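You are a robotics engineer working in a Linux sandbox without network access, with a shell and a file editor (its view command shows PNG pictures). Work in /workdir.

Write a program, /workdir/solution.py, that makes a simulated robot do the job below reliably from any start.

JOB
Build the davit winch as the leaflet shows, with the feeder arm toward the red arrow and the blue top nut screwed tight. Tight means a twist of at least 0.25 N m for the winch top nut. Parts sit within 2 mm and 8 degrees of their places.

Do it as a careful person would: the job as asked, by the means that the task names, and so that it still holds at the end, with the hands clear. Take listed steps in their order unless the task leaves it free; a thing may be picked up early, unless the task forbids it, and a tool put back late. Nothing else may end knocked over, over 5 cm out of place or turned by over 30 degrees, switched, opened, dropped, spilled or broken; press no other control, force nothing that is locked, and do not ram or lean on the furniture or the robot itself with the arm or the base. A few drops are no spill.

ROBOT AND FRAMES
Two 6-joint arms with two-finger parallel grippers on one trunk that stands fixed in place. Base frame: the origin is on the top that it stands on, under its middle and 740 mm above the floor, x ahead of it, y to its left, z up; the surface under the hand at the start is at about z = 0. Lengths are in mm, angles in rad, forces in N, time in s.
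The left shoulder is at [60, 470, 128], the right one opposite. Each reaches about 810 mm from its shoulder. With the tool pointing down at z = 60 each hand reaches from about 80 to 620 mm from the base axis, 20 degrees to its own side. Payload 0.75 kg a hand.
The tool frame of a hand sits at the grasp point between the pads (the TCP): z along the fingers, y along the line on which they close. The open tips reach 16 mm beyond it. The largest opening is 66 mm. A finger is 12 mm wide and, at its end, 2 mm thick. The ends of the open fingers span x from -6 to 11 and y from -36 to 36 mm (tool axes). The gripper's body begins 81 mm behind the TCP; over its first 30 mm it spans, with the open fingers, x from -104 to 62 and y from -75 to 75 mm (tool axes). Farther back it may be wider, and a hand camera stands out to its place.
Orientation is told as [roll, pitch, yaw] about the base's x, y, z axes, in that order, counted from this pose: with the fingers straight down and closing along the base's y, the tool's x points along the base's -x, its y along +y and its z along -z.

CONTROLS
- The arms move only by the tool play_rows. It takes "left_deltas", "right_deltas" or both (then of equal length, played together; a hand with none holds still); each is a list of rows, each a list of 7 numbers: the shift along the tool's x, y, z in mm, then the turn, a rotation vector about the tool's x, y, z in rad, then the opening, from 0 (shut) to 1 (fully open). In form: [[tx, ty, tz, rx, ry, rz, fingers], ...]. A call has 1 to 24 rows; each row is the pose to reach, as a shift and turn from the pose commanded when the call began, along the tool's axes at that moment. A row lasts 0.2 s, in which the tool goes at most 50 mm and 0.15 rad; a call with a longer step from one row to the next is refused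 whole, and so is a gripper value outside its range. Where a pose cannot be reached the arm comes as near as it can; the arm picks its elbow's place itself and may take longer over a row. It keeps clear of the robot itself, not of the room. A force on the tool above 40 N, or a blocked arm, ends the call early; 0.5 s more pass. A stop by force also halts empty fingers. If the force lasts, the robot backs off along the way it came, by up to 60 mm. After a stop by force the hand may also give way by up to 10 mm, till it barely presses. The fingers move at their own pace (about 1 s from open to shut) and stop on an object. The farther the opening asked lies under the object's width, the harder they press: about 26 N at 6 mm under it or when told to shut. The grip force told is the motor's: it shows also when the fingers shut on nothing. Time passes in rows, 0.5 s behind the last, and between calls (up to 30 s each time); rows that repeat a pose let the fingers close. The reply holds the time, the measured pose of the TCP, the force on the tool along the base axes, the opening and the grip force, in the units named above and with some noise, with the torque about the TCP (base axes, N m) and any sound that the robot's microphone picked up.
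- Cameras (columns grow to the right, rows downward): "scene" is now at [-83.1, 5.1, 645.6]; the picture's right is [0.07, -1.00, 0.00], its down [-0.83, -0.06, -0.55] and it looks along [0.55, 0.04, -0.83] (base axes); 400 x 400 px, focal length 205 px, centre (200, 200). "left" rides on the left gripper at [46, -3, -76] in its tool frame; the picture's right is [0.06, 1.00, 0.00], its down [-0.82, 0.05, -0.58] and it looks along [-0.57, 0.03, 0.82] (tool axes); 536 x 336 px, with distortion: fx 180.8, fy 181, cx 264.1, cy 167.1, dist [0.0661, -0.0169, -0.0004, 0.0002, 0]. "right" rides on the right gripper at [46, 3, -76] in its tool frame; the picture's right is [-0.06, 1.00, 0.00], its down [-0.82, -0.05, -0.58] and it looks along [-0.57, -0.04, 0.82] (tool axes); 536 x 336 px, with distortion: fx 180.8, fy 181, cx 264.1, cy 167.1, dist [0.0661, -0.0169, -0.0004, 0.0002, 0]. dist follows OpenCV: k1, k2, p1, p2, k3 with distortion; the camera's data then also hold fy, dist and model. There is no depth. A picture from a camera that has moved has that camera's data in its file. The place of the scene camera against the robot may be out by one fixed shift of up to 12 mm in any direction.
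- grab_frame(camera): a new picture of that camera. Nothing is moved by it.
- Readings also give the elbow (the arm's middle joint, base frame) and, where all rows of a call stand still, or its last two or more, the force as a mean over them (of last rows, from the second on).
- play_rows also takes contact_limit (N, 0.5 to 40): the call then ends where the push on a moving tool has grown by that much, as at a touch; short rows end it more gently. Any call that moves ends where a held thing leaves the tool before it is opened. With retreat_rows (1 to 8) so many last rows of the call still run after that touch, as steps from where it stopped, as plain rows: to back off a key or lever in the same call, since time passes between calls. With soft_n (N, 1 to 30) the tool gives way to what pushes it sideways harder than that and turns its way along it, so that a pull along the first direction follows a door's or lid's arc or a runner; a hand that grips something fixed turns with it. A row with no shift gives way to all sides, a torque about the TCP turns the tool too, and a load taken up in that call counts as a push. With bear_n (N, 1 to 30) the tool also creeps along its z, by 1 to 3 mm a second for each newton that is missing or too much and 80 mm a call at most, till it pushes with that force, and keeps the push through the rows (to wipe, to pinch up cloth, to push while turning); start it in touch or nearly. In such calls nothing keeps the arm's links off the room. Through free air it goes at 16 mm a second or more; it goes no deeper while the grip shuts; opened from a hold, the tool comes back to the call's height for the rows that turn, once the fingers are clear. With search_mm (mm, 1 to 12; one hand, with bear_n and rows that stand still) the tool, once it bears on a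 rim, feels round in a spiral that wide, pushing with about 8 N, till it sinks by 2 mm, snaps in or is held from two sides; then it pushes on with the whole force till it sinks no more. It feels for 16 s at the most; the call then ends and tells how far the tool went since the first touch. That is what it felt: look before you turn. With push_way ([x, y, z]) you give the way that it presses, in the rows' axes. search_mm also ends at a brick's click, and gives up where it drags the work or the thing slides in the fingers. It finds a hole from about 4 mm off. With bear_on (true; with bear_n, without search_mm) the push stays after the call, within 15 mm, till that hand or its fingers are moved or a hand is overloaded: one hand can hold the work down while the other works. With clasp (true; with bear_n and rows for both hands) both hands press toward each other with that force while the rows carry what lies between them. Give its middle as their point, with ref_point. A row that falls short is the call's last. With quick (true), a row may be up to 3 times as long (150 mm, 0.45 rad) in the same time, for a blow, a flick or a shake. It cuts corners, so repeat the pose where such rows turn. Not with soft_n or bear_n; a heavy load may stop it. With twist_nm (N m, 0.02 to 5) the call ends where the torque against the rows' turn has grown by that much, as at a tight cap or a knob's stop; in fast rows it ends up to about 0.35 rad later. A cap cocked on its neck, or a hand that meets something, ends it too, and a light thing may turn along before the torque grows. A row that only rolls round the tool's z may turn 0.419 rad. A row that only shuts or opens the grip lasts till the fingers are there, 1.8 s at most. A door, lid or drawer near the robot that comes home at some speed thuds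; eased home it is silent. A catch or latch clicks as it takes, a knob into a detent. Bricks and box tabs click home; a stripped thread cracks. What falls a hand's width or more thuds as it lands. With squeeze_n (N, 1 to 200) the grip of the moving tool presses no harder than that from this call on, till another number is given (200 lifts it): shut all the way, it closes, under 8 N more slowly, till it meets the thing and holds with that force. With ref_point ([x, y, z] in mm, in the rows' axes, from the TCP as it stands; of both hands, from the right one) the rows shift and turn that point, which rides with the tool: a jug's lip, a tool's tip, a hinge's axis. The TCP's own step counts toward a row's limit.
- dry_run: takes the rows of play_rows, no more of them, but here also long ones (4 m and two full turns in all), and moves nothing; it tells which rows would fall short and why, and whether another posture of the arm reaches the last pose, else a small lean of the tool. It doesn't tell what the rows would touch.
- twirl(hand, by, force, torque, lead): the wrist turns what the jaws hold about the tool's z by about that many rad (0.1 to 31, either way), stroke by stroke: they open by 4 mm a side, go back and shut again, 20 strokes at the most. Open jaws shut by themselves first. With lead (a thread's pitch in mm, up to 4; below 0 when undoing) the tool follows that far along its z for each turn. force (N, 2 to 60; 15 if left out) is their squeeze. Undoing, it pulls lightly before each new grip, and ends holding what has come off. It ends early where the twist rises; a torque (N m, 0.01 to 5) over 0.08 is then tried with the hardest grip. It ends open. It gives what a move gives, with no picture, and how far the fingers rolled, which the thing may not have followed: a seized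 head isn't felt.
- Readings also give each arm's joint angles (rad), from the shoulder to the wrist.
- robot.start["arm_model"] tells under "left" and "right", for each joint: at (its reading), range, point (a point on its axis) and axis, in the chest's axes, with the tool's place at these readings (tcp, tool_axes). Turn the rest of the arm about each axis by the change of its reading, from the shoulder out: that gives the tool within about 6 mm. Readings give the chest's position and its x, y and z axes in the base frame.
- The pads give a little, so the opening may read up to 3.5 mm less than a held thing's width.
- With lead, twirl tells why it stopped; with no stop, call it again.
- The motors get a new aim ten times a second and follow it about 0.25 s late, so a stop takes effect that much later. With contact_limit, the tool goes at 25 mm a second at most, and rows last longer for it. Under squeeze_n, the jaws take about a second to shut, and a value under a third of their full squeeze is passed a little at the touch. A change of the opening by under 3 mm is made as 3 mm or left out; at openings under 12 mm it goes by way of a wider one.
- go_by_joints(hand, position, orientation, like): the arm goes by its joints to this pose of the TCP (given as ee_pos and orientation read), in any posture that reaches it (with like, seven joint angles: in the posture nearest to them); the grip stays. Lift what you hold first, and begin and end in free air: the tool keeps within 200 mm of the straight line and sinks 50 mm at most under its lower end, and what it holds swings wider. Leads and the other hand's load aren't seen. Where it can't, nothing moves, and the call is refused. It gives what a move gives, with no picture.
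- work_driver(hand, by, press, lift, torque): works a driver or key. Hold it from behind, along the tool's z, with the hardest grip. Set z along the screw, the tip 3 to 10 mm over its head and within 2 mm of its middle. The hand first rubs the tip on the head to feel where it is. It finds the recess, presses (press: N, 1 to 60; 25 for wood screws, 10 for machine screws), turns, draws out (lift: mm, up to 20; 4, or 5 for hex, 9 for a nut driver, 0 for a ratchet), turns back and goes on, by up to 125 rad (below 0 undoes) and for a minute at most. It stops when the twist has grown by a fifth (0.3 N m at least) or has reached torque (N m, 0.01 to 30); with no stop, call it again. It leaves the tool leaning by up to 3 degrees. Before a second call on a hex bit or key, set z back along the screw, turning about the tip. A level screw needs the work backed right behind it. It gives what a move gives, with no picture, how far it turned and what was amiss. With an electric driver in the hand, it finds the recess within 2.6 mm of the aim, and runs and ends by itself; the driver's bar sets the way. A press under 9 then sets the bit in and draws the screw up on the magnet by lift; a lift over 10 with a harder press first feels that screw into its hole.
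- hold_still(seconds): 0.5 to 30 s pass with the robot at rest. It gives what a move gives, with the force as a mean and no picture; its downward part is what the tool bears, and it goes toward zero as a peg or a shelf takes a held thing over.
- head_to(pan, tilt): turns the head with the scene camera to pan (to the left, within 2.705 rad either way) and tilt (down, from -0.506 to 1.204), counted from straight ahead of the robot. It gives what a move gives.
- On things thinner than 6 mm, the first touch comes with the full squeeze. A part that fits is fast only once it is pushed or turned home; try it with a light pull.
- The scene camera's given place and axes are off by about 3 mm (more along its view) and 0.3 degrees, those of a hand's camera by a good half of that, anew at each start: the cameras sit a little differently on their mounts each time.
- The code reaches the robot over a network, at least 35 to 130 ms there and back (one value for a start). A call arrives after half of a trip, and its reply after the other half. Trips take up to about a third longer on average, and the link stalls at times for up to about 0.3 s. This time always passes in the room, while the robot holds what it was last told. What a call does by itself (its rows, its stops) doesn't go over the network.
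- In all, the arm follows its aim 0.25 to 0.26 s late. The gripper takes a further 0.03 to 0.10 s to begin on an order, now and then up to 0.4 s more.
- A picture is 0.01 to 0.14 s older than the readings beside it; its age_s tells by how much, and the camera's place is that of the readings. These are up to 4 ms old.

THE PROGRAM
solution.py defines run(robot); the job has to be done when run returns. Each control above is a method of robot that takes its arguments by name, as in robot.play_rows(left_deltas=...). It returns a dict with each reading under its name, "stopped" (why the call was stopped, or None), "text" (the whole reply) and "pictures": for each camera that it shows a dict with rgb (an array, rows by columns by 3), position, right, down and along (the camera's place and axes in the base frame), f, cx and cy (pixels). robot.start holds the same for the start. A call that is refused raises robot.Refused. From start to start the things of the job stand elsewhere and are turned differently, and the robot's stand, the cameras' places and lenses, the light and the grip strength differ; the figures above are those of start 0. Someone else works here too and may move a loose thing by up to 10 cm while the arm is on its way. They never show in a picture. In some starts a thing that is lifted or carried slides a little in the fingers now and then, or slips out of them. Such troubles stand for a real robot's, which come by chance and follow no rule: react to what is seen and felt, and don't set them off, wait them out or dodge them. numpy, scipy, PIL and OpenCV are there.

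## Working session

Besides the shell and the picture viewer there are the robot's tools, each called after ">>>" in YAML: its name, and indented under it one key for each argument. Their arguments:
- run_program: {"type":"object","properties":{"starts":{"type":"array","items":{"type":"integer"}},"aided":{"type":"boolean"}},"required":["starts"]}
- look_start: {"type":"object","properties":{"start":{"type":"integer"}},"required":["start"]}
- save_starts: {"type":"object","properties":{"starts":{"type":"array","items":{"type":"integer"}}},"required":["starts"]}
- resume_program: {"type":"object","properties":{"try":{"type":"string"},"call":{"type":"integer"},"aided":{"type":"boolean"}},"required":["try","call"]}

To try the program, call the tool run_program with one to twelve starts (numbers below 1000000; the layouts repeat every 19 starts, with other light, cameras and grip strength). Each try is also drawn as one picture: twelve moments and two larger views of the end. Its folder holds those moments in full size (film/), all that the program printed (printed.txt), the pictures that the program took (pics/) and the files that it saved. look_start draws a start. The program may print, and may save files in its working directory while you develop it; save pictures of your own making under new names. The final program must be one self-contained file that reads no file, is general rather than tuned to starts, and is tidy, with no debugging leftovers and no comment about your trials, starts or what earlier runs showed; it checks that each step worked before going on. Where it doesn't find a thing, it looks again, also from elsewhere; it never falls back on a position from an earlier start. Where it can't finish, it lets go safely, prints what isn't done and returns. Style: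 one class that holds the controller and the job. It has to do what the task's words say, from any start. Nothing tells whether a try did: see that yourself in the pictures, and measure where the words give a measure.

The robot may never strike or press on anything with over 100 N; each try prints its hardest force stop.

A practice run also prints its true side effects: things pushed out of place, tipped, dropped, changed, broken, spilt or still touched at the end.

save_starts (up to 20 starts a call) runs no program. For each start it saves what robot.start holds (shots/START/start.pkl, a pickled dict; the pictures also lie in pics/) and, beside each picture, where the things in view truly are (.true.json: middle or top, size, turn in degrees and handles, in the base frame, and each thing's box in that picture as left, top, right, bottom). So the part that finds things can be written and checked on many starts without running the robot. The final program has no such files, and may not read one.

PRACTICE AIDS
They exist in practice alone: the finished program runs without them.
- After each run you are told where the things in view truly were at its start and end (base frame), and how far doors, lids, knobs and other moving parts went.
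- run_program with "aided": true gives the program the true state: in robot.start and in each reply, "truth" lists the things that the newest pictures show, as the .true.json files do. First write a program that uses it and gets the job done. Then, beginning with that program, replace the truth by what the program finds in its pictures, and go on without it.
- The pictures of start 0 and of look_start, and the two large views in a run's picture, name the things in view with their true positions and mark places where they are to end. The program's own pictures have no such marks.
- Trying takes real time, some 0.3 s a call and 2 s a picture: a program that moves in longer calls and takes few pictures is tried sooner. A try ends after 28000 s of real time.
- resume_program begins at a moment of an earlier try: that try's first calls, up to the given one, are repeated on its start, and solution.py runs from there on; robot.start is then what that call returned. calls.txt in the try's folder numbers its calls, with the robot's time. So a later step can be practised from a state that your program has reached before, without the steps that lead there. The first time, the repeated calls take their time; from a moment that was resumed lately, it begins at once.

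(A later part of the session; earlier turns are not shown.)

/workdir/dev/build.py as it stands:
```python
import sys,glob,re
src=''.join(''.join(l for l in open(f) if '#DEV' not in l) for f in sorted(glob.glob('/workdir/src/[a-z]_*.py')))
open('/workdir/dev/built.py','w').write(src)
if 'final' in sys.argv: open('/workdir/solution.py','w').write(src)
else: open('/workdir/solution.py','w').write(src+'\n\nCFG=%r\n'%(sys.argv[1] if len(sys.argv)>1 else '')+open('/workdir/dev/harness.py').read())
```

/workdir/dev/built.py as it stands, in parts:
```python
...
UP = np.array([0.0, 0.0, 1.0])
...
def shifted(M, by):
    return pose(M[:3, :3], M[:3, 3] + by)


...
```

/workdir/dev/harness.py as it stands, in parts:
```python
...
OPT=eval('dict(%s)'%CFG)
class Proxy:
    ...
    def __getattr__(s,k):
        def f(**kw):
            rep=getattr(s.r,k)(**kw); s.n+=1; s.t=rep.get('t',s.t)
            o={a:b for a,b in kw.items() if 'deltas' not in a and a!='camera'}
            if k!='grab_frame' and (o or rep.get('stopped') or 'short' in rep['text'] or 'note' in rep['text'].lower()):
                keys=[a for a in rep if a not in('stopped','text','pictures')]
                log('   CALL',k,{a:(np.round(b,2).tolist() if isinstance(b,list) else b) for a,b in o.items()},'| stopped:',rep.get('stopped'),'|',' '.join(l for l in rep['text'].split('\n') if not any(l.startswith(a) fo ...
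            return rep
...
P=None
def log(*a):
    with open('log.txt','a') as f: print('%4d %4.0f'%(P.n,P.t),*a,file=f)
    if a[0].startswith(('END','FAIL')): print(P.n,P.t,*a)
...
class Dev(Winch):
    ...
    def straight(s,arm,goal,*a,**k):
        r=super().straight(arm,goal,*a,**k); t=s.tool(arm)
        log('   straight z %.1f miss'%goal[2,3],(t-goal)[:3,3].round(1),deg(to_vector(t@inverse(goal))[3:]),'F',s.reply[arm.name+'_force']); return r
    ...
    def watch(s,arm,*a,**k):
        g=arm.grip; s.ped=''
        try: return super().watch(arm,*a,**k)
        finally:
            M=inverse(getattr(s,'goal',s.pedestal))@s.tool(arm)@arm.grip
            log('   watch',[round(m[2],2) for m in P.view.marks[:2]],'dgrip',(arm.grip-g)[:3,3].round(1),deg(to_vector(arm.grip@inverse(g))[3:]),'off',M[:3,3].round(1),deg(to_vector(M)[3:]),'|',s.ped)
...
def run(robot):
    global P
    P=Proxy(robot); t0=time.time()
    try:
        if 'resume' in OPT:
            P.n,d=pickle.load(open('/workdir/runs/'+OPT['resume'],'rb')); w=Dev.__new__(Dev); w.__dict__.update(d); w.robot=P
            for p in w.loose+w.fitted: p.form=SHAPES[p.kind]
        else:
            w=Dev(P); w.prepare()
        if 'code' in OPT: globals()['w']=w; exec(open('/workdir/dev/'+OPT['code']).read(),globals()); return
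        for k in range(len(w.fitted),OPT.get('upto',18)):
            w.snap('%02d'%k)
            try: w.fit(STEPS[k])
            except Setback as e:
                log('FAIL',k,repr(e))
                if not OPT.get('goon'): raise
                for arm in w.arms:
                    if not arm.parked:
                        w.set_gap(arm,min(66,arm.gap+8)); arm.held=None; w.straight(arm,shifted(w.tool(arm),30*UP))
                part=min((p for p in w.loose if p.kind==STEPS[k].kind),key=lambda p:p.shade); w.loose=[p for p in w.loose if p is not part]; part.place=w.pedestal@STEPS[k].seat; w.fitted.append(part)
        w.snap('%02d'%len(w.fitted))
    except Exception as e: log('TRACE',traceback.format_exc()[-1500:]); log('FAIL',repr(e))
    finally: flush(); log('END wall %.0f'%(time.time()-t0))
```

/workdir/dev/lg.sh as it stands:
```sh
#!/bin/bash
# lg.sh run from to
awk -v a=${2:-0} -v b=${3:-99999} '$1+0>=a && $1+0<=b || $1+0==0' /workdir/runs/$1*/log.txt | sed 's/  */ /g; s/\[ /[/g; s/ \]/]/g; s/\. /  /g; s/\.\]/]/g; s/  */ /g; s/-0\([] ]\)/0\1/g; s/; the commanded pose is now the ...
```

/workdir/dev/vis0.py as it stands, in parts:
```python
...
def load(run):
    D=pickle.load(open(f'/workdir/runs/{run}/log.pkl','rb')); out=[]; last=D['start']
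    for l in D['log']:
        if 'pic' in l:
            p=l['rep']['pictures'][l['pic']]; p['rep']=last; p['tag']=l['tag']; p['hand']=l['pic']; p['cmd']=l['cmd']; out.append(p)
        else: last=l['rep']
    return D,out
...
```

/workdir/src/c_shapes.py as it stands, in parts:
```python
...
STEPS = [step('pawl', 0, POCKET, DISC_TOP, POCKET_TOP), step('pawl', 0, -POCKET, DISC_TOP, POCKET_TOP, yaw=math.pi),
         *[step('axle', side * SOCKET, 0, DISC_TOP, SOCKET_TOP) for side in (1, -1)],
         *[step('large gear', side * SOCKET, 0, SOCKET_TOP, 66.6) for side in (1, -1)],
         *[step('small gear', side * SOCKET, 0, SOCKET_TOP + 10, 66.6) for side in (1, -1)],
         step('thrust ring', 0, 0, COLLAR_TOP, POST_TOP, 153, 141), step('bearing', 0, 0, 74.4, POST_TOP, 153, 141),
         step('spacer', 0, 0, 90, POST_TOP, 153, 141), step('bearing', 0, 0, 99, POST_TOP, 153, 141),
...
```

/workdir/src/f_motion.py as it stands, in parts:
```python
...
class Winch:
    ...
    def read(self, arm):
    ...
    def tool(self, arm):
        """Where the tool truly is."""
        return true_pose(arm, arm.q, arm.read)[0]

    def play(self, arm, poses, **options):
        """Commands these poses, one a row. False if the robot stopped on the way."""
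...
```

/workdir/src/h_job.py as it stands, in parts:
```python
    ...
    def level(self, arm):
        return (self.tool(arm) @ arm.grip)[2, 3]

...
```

```bash
cd /workdir && dev/lg.sh 012 30 146 | grep -v found
```

```text
 30 91 travel left [128 -31 164] miss [1.4 -0.5 -3.5]
 31 91 left ped none 0.00
 31 91 SNAP 00
 31 91 PLAN pawl right cost 5.0 tilt 36.0 yaw 30.7 32.1 to [333 111 36] 0.3s
 32 102 travel left [390 480 300] miss [-3.2 -0.2 1.9]
 33 105 travel right [164 -204 85] miss [2.3 -0.7 2.6]
 34 105 part 0.89/73 odd 0.7 at [172.5 -199.6] 45.2 moved [2.4 -0.5] arm [-0.3 -0.1 0.2] | ped none 0.00
 35 107 straight z 53.4 miss [1 0.6 1.1] [0.2 -0.6 -0.2] F [-0.4, 1.4, 4.9]
 35 107 nudge z 42.4 miss [1.1 0.6 1.1] [0.2 -0.6 -0.2]
 36 107 part 0.87/61 odd 1.1 at [172.6 -199.5] 45.3 moved [0.1 0] arm [-0.4 -0.2 -0.4] | ped none 0.00
 37 109 nudge z 28.9 miss [1.3 -0.4 -0.3] [0 -0.1 -0.2]
 38 109 part 0.99/69 odd 1.2 at [172.9 -199.3] 45.5 moved [0.2 0.2] arm [-0.2 0 -0.2] | ped none 0.00
 39 111 nudge z 24.9 miss [0.9 -0.4 0.4] [-0.5 -0.5 0]
 40 111 part 0.86/60 odd 0.9 at [173.1 -199.2] 45.4 moved [0.2 0.1] arm [-0.1 0.3 0.2] | ped none 0.00
 41 113 gap 0 -> 8.4 26.4
 42 114 straight z 51.2 miss [2 2.8 3.3] [0.8 -0.5 -0.2] F [1.4, -0.5, -7.4]
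 43 114 watch [0.74, 0.98] dgrip [-0.2 0.6 0.1] [-1.3 1.1 -1.3] off [-329.3 -66.7 27.4] [0.8 0.1 1.1] | ped none 0.00
 44 118 travel right [326 106 95] miss [-2.7 0.9 -1.2]
 45 118 watch [0.9, 0.88] dgrip [0 0 0] [0 0 0] off [-1.6 3.6 30.9] [0.5 0.3 0.7] | ped 0.82/130 odd 1.2 d [-0.6 0.4 -0.1]
 46 120 nudge z 53.2 miss [-1.1 1.8 -0.4] [-0.1 0.1 0.4]
 47 120 watch [0.88, 0.94] dgrip [0 0 0] [0 0 0] off [0.2 2.2 16.4] [0.1 0.1 0.4] | ped 0.77/105 odd 0.6 d [-0.2 -0.1 -0.1]
 48 122 nudge z 48.2 miss [0.2 0.6 -1.3] [-0.1 -0.2 0.1]
 49 122 watch [0.88, 0.75] dgrip [0 0 0] [0 0 0] off [0.6 0.4 10.7] [-0.1 -0.1 0.1] | ped 0.74/95 odd 1.3 d [-0.3 0.3 0]
 50 124 nudge z 45.2 miss [-0.2 0.4 1] [-0.1 -0.2 0.1]
 51 124 watch [0.93, 0.91] dgrip [0 0 0] [0 0 0] off [0.4 0.4 10] [-0.2 -0.1 0] | ped 0.77/96 odd 1.4 d [0.2 -0.2 0]
 52 142  {'bear_n': 8,  'search_mm': 3} | stopped: None | 
 52 142 bore [3.2 0.1 -11.3] level 34.9 F [-4.2, -8.9, 9.7] cmd-read [-5.3 -1.2 7.9]
 53 142 watch [0.29, 0.73] dgrip [-0.6 0.2 -0.4] [0.5 1.7 0.4] off [3.5 -0.8 -0.7] [0.8 -0.1 -0.1] | ped 0.69/77 odd 1.0 d [-0.4 0.2 -0.2]
 54 142 watch [0.8, 0.86] dgrip [0 0 0] [0 0 0] off [3.5 -0.8 -0.7] [0.8 -0.1 -0.1] | ped 0.68/76 odd 0.3 d [0 0 0]
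 55 144 gap 15.5 -> 15.2 0.0
 56 146 straight z 86.6 miss [0.2 0 -25] [0.3 -0.3 1.2] F [-0.1, 3.1, -2.6]
 57 146 PUT pawl ('0.64', array([1.3, -0.2, 0])) ped 0.71/80 odd 0.9 d [0.2 0 -0.1]
 57 146 SNAP 01
 57 146 PLAN pawl right cost 0.1 tilt 10.0 yaw 34.6 124.6 to [409 -38 9] 5.3s
 58 156 travel right [212 -244 85] miss [7.1 -7.8 -24.3]
 59 156 part 0.69/43 odd 0.6 at [214.6 -240.8] 45.5 moved [1.5 0.7] arm [-0.2 0 0] | ped none 0.00
 60 158  {} |  7 (right hand): the force on the tool passed its limit at 50 N (the readings are from after the stop) | 
 60 158 nudge z 40.9 miss [2.7 -11.8 -6.8] [-1.9 1.3 0.9]
 61 158 part 0.83/35 odd 1.5 at [214.5 -240.4] 47.1 moved [0 0.4] arm [-0.1 -0.1 0.2] | ped none 0.00
 62 160 nudge z 27.4 miss [-0.7 2.6 -0.1] [0.2 0.4 0.9]
 63 160 FAIL 1 Setback('the part is not where it was')
 64 162 gap 31.3 -> 31.2 0.0
 65 163 straight z 68.4 miss [1.2 2.5 4.1] [0.7 -0.5 0] F [0.4, 0.5, -7.3]
 65 163 SNAP 02
 65 163 PLAN axle left cost 1.2 tilt 20.0 yaw -60.0 -94.4 to [384 112 36] 2.9s
 66 169 travel right [390 -480 300] miss [-0.7 1.8 1.4]
 67 174 travel left [300 -66 97] miss [-2.6 0.1 -2.3]
 68 174 part 0.72/59 odd 0.3 at [300.3 -66.7] 0.0 moved [0.1 0.6] arm [-0.1 0.1 -0.2] | ped none 1.00
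 69 176 nudge z 53.2 miss [-0.3 1.7 2] [0 -1.1 0.4]
 70 176 part 0.75/60 odd 0.5 at [300.4 -66.8] 0.0 moved [0.1 -0.1] arm [-0.1 0.1 -0.1] | ped none 0.96
 71 178 nudge z 32.6 miss [-0.3 0.8 -1.8] [0.5 -0.7 0.8]
 72 178 part 0.67/53 odd 0.4 at [300.3 -66.7] 0.0 moved [0 0.2] arm [0 0 -0.1] | ped none 1.00
 73 180 nudge z 28.6 miss [0.3 -0.6 2.1] [0.3 -0.8 0.4]
 74 180 part 0.74/59 odd 1.2 at [300.5 -66.6] 0.0 moved [0.1 0.1] arm [-0.2 0 -0.1] | ped none 0.87
 75 182 nudge z 28.6 miss [-0.4 0.1 -2.6] [0.4 -0.7 0.3]
 76 182 part 0.71/54 odd 0.4 at [300.4 -66.6] 0.0 moved [0 0] arm [0 0.1 -0.1] | ped none 0.93
 77 184 nudge z 28.6 miss [-0.5 0.9 -2.3] [0.8 -0.6 0.4]
 78 184 part 0.68/52 odd 0.6 at [300.4 -66.6] 0.0 moved [0 0] arm [0.1 0 0.1] | ped none 1.00
 79 186 gap 0 -> 6.8 26.4
 80 187 straight z 64.4 miss [-0.2 0.2 -5.6] [0.3 0.2 0] F [1.3, -4.7, -6.4]
 81 187 watch [0.75, 0.79] dgrip [0.2 -0.1 0.2] [0 -0.1 0] off [-149 -101.5 -5.4] [0.1 0.1 -45.5] | ped none 0.90
 82 192 travel left [384 113 99] miss [-0.5 -1.5 2.7]
 83 192 watch [0.7, 0.68] dgrip [0 0 0] [0 0 0] off [1 -1.5 35.5] [0 -0.4 -0.2] | ped 0.93/154 odd 1.6 d [-0.8 -0.5 -0.7]
 84 194 nudge z 55.2 miss [-1.2 -1.8 0.9] [-0.3 -0.4 -0.5]
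 85 194 watch [0.45, 0.5] dgrip [0 0 0] [0 0 0] off [0.7 -1.5 19.5] [0 -0.4 -0.5] | ped 0.92/126 odd 0.9 d [-0.2 0 -0.2]
 86 195 nudge z 50.2 miss [-1.2 -0.5 0.1] [0.3 0 -0.2]
 87 195 watch [0.6, 0.67] dgrip [0 0 0] [0 0 0] off [-0.1 -0.3 13.8] [0.3 0.2 -0.2] | ped 0.94/117 odd 0.7 d [0.1 0.1 0]
 88 197 nudge z 47.2 miss [0.1 -0.8 1.4] [0.2 -0.2 0.1]
 89 197 watch [0.6, 0.65] dgrip [0 0 0] [0 0 0] off [1.1 0 12] [0.3 0 0.2] | ped 0.97/120 odd 1.2 d [-0.2 -0.2 -0.1]
 90 199 nudge z 47.2 miss [-2.1 0.4 -1.3] [0.5 0.3 -0.1]
 91 199 watch [0.5, 0.55] dgrip [0 0 0] [0 0 0] off [-1.3 -0.1 9.7] [0.4 0.6 -0.1] | ped 0.94/112 odd 0.5 d [0 0.1 -0.1]
 92 201 nudge z 47.2 miss [-3.2 -0.9 -0.3] [-0.2 0.8 -0.8]
 93 201 watch [0.65, 0.83] dgrip [0 0 0] [0 0 0] off [-1.4 -1.9 10.4] [-0.7 0.6 -0.8] | ped 0.93/119 odd 0.6 d [0 0 -0.1]
 94 203 nudge z 47.2 miss [-0.6 -0.3 -1] [-0.3 0.3 -0.5]
 95 203 watch [0.74, 0.6] dgrip [0 0 0] [0 0 0] off [0.2 -0.2 9.5] [-0.3 0.2 -0.5] | ped 0.97/113 odd 0.6 d [-0.1 -0.1 0.1]
 96 221  {'bear_n': 8,  'search_mm': 3} | stopped: None | 
 96 221 bore [-1.5 -2.6 -9.9] level 35.7 F [-3.3, 12.3, 8.2] cmd-read [2.6 3.9 8.3]
 97 221 watch [0.0, 1.0] dgrip [1.8 0 -0.8] [0 9.2 0.2] off [0.4 -0.9 -0.9] [8.2 3.8 1.5] | ped 0.95/99 odd 0.8 d [-0.2 -0.2 -0.2]
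 98 221 watch [1.0, 1.0] dgrip [0 0 0] [0 0 0] off [0.4 -0.9 -1] [8.2 3.9 1.5] | ped 0.95/98 odd 0.3 d [0 0 0]
 99 224 gap 14 -> 13.9 0.1
 100 226 straight z 89.8 miss [-4.2 -1.3 -20.3] [0.5 -0.2 2.2] F [3.2, 1.3, -9.8]
 101 226 PUT axle ('0.71', array([0.6, 0.4, 0])) ped 0.90/123 odd 0.8 d [0.1 0 0]
 101 226 SNAP 03
 101 226 PLAN axle right cost 1.2 tilt 20.0 yaw 70.0 65.6 to [333 60 36] 2.4s
 102 233 travel left [390 480 300] miss [-25.1 -15.4 -12.4]
 103 237 travel right [343 -110 97] miss [0.8 -1.3 0.7]
 104 237 part 0.84/69 odd 0.4 at [342.8 -109.6] -0.0 moved [-0.2 -0.4] arm [0 0 0] | ped 0.89/70 odd 1.3 d [-0.5 -0.1 -0.7]
 105 239 straight z 65.0 miss [0 -0.6 -1.5] [-0.1 0.2 0] F [-1.4, -1.9, 1.9]
 105 239 nudge z 53.2 miss [0 -0.7 -1.5] [-0.1 0.2 0]
 106 239 part 0.85/70 odd 0.7 at [342.9 -109.6] -0.0 moved [0.2 0] arm [-0.1 0 0] | ped 0.82/66 odd 0.8 d [-0.2 -0.1 -0.3]
 107 241 nudge z 32.6 miss [0.2 0.1 0.9] [-0.1 0.3 0]
 108 241 part 0.85/70 odd 0.9 at [342.8 -109.6] -0.0 moved [-0.1 0] arm [0.1 0 0.1] | ped 0.81/64 odd 1.0 d [0.1 -0.2 -0.5]
 109 243 nudge z 28.6 miss [-0.8 -0.1 -0.7] [-0.2 0.3 0.1]
 110 243 part 0.90/71 odd 1.4 at [342.9 -109.6] -0.0 moved [0.1 0] arm [-0.2 0 0] | ped 0.87/66 odd 1.2 d [0 0.1 -0.2]
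 111 244 nudge z 28.6 miss [-1.5 -0.2 -3.1] [-0.4 0.6 -0.2]
 112 244 part 0.84/64 odd 1.1 at [343 -109.6] -0.0 moved [0.1 0] arm [-0.1 0 0] | ped 0.78/59 odd 0.3 d [0.1 0.1 0]
 113 246 nudge z 28.6 miss [-0.7 0.7 -3] [-0.2 0.4 0]
 114 246 part 0.84/65 odd 0.5 at [343 -109.6] -0.0 moved [0 0] arm [0 0 0.1] | ped 0.64/49 odd 0.3 d [0.1 0 0]
 115 248 gap 0 -> 6.6 25.8
 116 250 straight z 62.2 miss [-1 0.9 -2.3] [0 0.3 0.1] F [0.0, 0.1, -6.4]
 117 250 watch [0.94, 0.93] dgrip [-0.5 0 0] [0 -0.3 0] off [89.7 -205.3 -4.2] [0.3 0.2 34.5] | ped none 0.90
 118 253 travel right [333 58 98] miss [-1.7 0.6 -1.2]
 119 253 watch [0.75, 0.75] dgrip [0 0 0] [0 0 0] off [-2.7 0.2 31.9] [-0.2 0.2 0.1] | ped 0.85/111 odd 1.1 d [-0.3 0.6 -0.2]
 120 255 nudge z 55.2 miss [-1.8 0 -1.6] [-0.3 0.2 0]
 121 255 watch [0.88, 0.82] dgrip [0 0 0] [0 0 0] off [-2.2 -0.4 17.1] [-0.3 0.2 -0.2] | ped 0.84/94 odd 0.9 d [0 0.2 -0.2]
 122 257 nudge z 50.2 miss [-0.3 -0.3 -1.4] [-0.5 -0.2 -0.1]
 123 257 watch [0.88, 0.94] dgrip [0 0 0] [0 0 0] off [-0.6 -0.7 12.5] [-0.3 -0.2 -0.2] | ped 0.83/85 odd 0.6 d [0.1 -0.1 -0.2]
 124 258 nudge z 47.2 miss [-0.2 -0.2 0.9] [-0.4 -0.2 -0.2]
 125 258 watch [0.88, 0.82] dgrip [0 0 0] [0 0 0] off [-0.5 -0.5 11.9] [-0.3 -0.2 -0.2] | ped 0.87/90 odd 0.5 d [0.1 0 0.1]
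 126 277  {'bear_n': 8,  'search_mm': 3} | stopped: None | 
 126 277 bore [1.7 1.4 -12.3] level 35.6 F [6.7, 9.0, 11.6] cmd-read [-1.2 -1.4 13.2]
 127 277 watch [0.29, 1.0] dgrip [-1.2 -0.1 -0.7] [-0.1 -2.4 -0.1] off [1.2 2.7 0.4] [3.6 -1.7 0.5] | ped 0.76/69 odd 0.9 d [-0.4 0.2 0]
 128 277 watch [1.0, 0.86] dgrip [0 0 0] [0 0 0] off [1.2 2.7 0.4] [3.6 -1.7 0.5] | ped 0.81/74 odd 0.2 d [0 0 0]
 129 279 gap 14 -> 13.6 0.1
 130 281 straight z 88.7 miss [-5 -0.4 -25.3] [-0.3 -0.1 -0.1] F [2.1, 2.5, -4.9]
 131 281 PUT axle ('0.55', array([0.5, 0.9, 0])) ped 0.83/86 odd 0.7 d [0.2 0 0]
 131 281 SNAP 04
 131 281 PLAN large gear left cost 0.8 tilt 28.0 yaw -70.2 -115.2 to [384 112 45] 0.9s
 132 287 travel right [390 -480 300] miss [-9.5 0 -21.4]
 133 292 travel left [257 -108 77] miss [-16.3 -16.8 -15.2]
 134 292 part 1.00/80 odd 0.4 at [258.5 -109.5] 0.5 moved [0.8 0.8] arm [0 0.1 -0.3] | ped none 0.00
 135 294 nudge z 33.0 miss [5.5 -11 1.1] [-0.4 -5 5.9]
 136 294 part 0.99/79 odd 0.5 at [258.5 -109.3] 0.6 moved [0 0.1] arm [-0.1 0 -0.3] | ped none 0.00
 137 297 nudge z 21.0 miss [-18.9 -8.6 4.7] [1.4 0.2 -0.4]
 138 297 part 0.98/61 odd 0.5 at [258.4 -109.3] 0.6 moved [-0.1 0.1] arm [0 0.1 -0.3] | ped none 0.00
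 139 299 nudge z 17.0 miss [3.2 -10.7 15.6] [-0.2 -4.3 5.4]
 140 299 part 1.00/80 odd 0.3 at [258.4 -109.3] 0.6 moved [0 0] arm [-0.1 0.1 -0.2] | ped none 0.00
 141 301 nudge z 17.0 miss [5.4 -10.5 15.9] [-0.4 -4.6 6.3]
 142 301 part 0.99/79 odd 0.4 at [258.4 -109.2] 0.6 moved [0 0] arm [0.1 0 0.1] | ped none 0.00
 143 303 nudge z 17.0 miss [6.2 -8.4 14.4] [0.2 -4.9 6.2]
 144 303 part 1.00/80 odd 0.6 at [258.4 -109.2] 0.6 moved [0 0] arm [-0.1 0 0] | ped none 0.00
 145 305 gap 0 -> 0.0 19.7
 145 305 FAIL 4 Setback('the fingers missed the part')
 146 306 gap 8.0 -> 7.9 0.1
```

```bash
cd /workdir && python3 - <<'E'
p='dev/harness.py'; s=open(p).read()
s=s.replace("if not any(l.startswith(a) for a in keys)","if not any(l.startswith(a+':') for a in keys)")
s=s.replace("P.n,d=pickle.load(open('/workdir/runs/'+OPT['resume'],'rb')); w=","""x=pickle.load(open('/workdir/runs/'+OPT['resume'],'rb'))
            P.n,d=x if len(x)==2 else (int(OPT['resume'][-8:-4]),dict(x[0],reply={}))
            w=""")
open(p,'w').write(s)
E
cat > dev/x2.py <<'E'
arm=w.arms[1]; w.goal=w.pedestal@STEPS[0].seat
def show(t): log(t,'read',arm.read[:3,3].round(1),'cmd',arm.command[:3,3].round(1),'level %.1f'%w.level(arm),w.reply['right_force'])
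w.play(arm,[arm.command]); show('start')
r=w.robot.dry_run(right_deltas=[[0,0,0,0,0,0,0]]); log('DRY',r['text'],list(r))
down=list(map(float,-arm.command[2,:3]))
for k in range(3):
    w.play(arm,[arm.command]*8,bear_n=5,push_way=down); show('bear')
log(w.reply['text'])
for k in range(2): w.play(arm,[arm.command]*3); show('still')
r=w.robot.dry_run(right_deltas=[[0,0,-300,0,0,0,0],[0,0,900,0,0,0,0]]); log('DRY',r['text'])
try:
    w.reply=w.robot.go_by_joints(hand='right',position=w.reply['right_ee_pos'],orientation=w.reply['right_orientation']); w.read(arm); arm.command=arm.read; show('joints')
except Exception as e: log('refused',e)
w.play(arm,[arm.command]*3); show('still')
w.watch(arm)
w.straight(arm,shifted(w.tool(arm),12*UP))
w.watch(arm)
w.straight(arm,shifted(w.tool(arm),np.array([2.5,-2.5,0])))
w.watch(arm)
w.play(arm,[arm.command]*8,bear_n=5,push_way=down); show('bear')
w.watch(arm)
w.play(arm,[arm.command]*3,bear_n=5,push_way=down,search_mm=4); show('search'); log(w.reply['text'])
w.watch(arm)
E
python3 dev/build.py "resume='012_start0/vw/0051.pkl',code='x2.py'"
```

```text
(no output)
```

>>> resume_program:
  try: "012_start0"
  call: 51

```text
start 0: the program ran to its end; ended at 160 s after 19 calls; force stops 0; side effects: wn pawl1 is still touched; picture: runs/013_start0/film.png
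truly, at the start (base frame, mm): gear axle middle [339.0, -120.0, 25.0], turned 45.0 degrees; large winch gear middle [297.0, -163.0, 14.0], turned 45.0 degrees; small winch gear middle [251.0, -209.0, 14.0], turned 45.0 degrees; gear axle middle [297.0, -78.0, 25.0], turned 45.0 degrees; large winch gear middle [255.0, -120.0, 14.0], turned 45.0 degrees; small winch gear middle [209.0, -166.0, 14.0], turned 45.0 degrees; thrust ring middle [233.0, -28.0, 13.0], turned 45.0 degrees; roller bearing middle [177.0, -85.0, 17.0], turned 45.0 degrees; bearing spacer middle [124.0, -138.0, 14.0], turned 45.0 degrees; roller bearing middle [124.0, -32.0, 17.0], turned 45.0 degrees; winch drum middle [453.0, 240.0, 49.0], turned 45.0 degrees; black tailing jaw middle [544.0, 106.0, 16.0], turned 45.0 degrees; grey tailing jaw middle [619.0, 180.0, 16.0], turned 45.0 degrees; line feeder arm middle [590.0, 300.0, 30.0], turned 45.0 degrees; winch spindle middle [182.0, 30.0, 58.0], turned 45.0 degrees; winch top nut middle [679.0, 240.0, 16.0], turned 45.0 degrees
truly, at the end (base frame, mm): gear axle middle [339.0, -120.0, 25.0], turned 45.0 degrees; large winch gear middle [297.0, -163.0, 14.0], turned 45.0 degrees; small winch gear middle [251.0, -209.0, 14.0], turned 45.0 degrees; gear axle middle [297.0, -78.0, 25.0], turned 45.0 degrees; large winch gear middle [255.0, -120.0, 14.0], turned 45.0 degrees; small winch gear middle [209.0, -166.0, 14.0], turned 45.0 degrees; winch pawl middle [332.0, 99.0, 47.0], turned 45.0 degrees; thrust ring middle [233.0, -28.0, 13.0], turned 45.0 degrees; roller bearing middle [177.0, -85.0, 17.0], turned 45.0 degrees; bearing spacer middle [124.0, -138.0, 14.0], turned 45.0 degrees; roller bearing middle [124.0, -32.0, 17.0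], turned 45.0 degrees; winch drum middle [453.0, 240.0, 49.0], turned 45.0 degrees; black tailing jaw middle [544.0, 106.0, 16.0], turned 45.0 degrees; grey tailing jaw middle [619.0, 180.0, 16.0], turned 45.0 degrees; line feeder arm middle [590.0, 300.0, 30.0], turned 45.0 degrees; winch spindle middle [182.0, 30.0, 58.0], turned 45.0 degrees
70 159.9 END wall 300
```

```bash
cd /workdir && W=400 dev/lg.sh 013 | grep -v '^left\|^right\|^chest\|^head'
```

```text
 52 125 start read [337.4 79.1 66.1] cmd [336 78.1 62.7] level 46.0 [0.0, 3.1, 1.6]
 53 125 DRY every row is in reach ['stopped', 'text', 'every row is in reach', 'pictures']
 54 127  {'bear_n': 5, } | stopped: None | 
 54 127 bear read [339.6 79.5 56.2] cmd [336 78.1 62.7] level 36.1 [-0.7, -0.6, 7.5]
 55 129  {'bear_n': 5, } | stopped: None | 
 55 129 bear read [339.8 79.8 56.2] cmd [336 78.1 62.7] level 36.1 [0.6, 4.4, 7.4]
 56 132  {'bear_n': 5, } | stopped: None | 
 56 132 bear read [339.8 79.8 56.1] cmd [336 78.1 62.7] level 36.0 [1.3, 3.4, 7.6]
 56 132 t: 131.6
 57 133 still read [339.8 79.8 56.1] cmd [336 78.1 62.7] level 36.0 [0.2, 4.4, 7.5]
 58 134 still read [339.9 79.8 56.1] cmd [336 78.1 62.7] level 36.0 [1.2, 3.1, 8.3]
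 59 134 CALL dry_run {} | stopped: None | 
 59 134 DRY right hand would fall short: row 2 (row 2: joint 2 at its end (1 is at the shoulder); short by 753.0 mm and 0.0 rad; no clear posture reaches the last pose from here)
 60 135 CALL go_by_joints {'hand': 'right', 'position': [339.9, 79.8, 56.1], 'orientation': [-0.04, -0.61, 0.52]} | stopped: None | 
 60 135 joints read [339.9 79.9 56.2] cmd [339.9 79.9 56.2] level 36.1 [-1.7, -1.9, 8.1]
 61 136 still read [339.9 79.9 56.2] cmd [339.9 79.9 56.2] level 36.1 [-1.3, -2.0, 7.6]
 62 136 watch [1.0, 1.0] dgrip [0 0 0] [0 0 0] off [2.7 -0.4 -0.1] [-0.3 -0.9 0.2] | ped 0.70/78 odd 0.8 d [-0.4 0.3 -0.1]
 63 138 straight z 74.8 miss [-0.5 -0.4 -10.3] [-0.5 0.6 0] F [0.5, -3.9, -5.3]
 64 138 watch [0.94, 0.95] dgrip [0 0 0] [0 0 0] off [2.1 -0.6 1.3] [-0.2 -0.2 0.2] | ped 0.71/81 odd 1.2 d [0.3 -0.3 -0.1]
 65 140 straight z 64.3 miss [-2.3 2 -1.4] [0 -0.1 0.2] F [5.5, 14.6, 4.4]
 66 140 watch [1.0, 1.0] dgrip [0 0 0] [0 0 0] off [2.1 -0.7 -0.2] [-0.1 -0.2 0.4] | ped 0.69/78 odd 1.1 d [-0.1 0.1 -0.2]
 67 142  {'bear_n': 5, } | stopped: None | 
 67 142 bear read [339.9 79.2 56.2] cmd [340.6 77.3 62.4] level 35.7 [2.3, 8.7, 7.3]
 68 142 watch [1.0, 1.0] dgrip [0 0 0] [0 0 0] off [2.2 -0.7 -0.3] [0 -0.5 0.5] | ped 0.73/82 odd 1.2 d [-0.2 0.2 0.1]
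 69 160  {'bear_n': 5,  'search_mm': 4} | stopped: None | 
 69 160 search read [340.9 78 55.8] cmd [340.6 77.3 62.4] level 36.0 [5.6, 7.9, 4.6]
 69 160 t: 159.9
the right tool went since the first touch: [0.0, -1.1, -0.4]
 70 160 watch [0.79, 1.0] dgrip [-0.5 0.2 0] [0.8 0.4 0.9] off [2.8 -0.5 0] [1.1 -2.2 1.9] | ped 0.70/80 odd 1.1 d [-0.2 0.5 0]
 70 160 END wall 300
```

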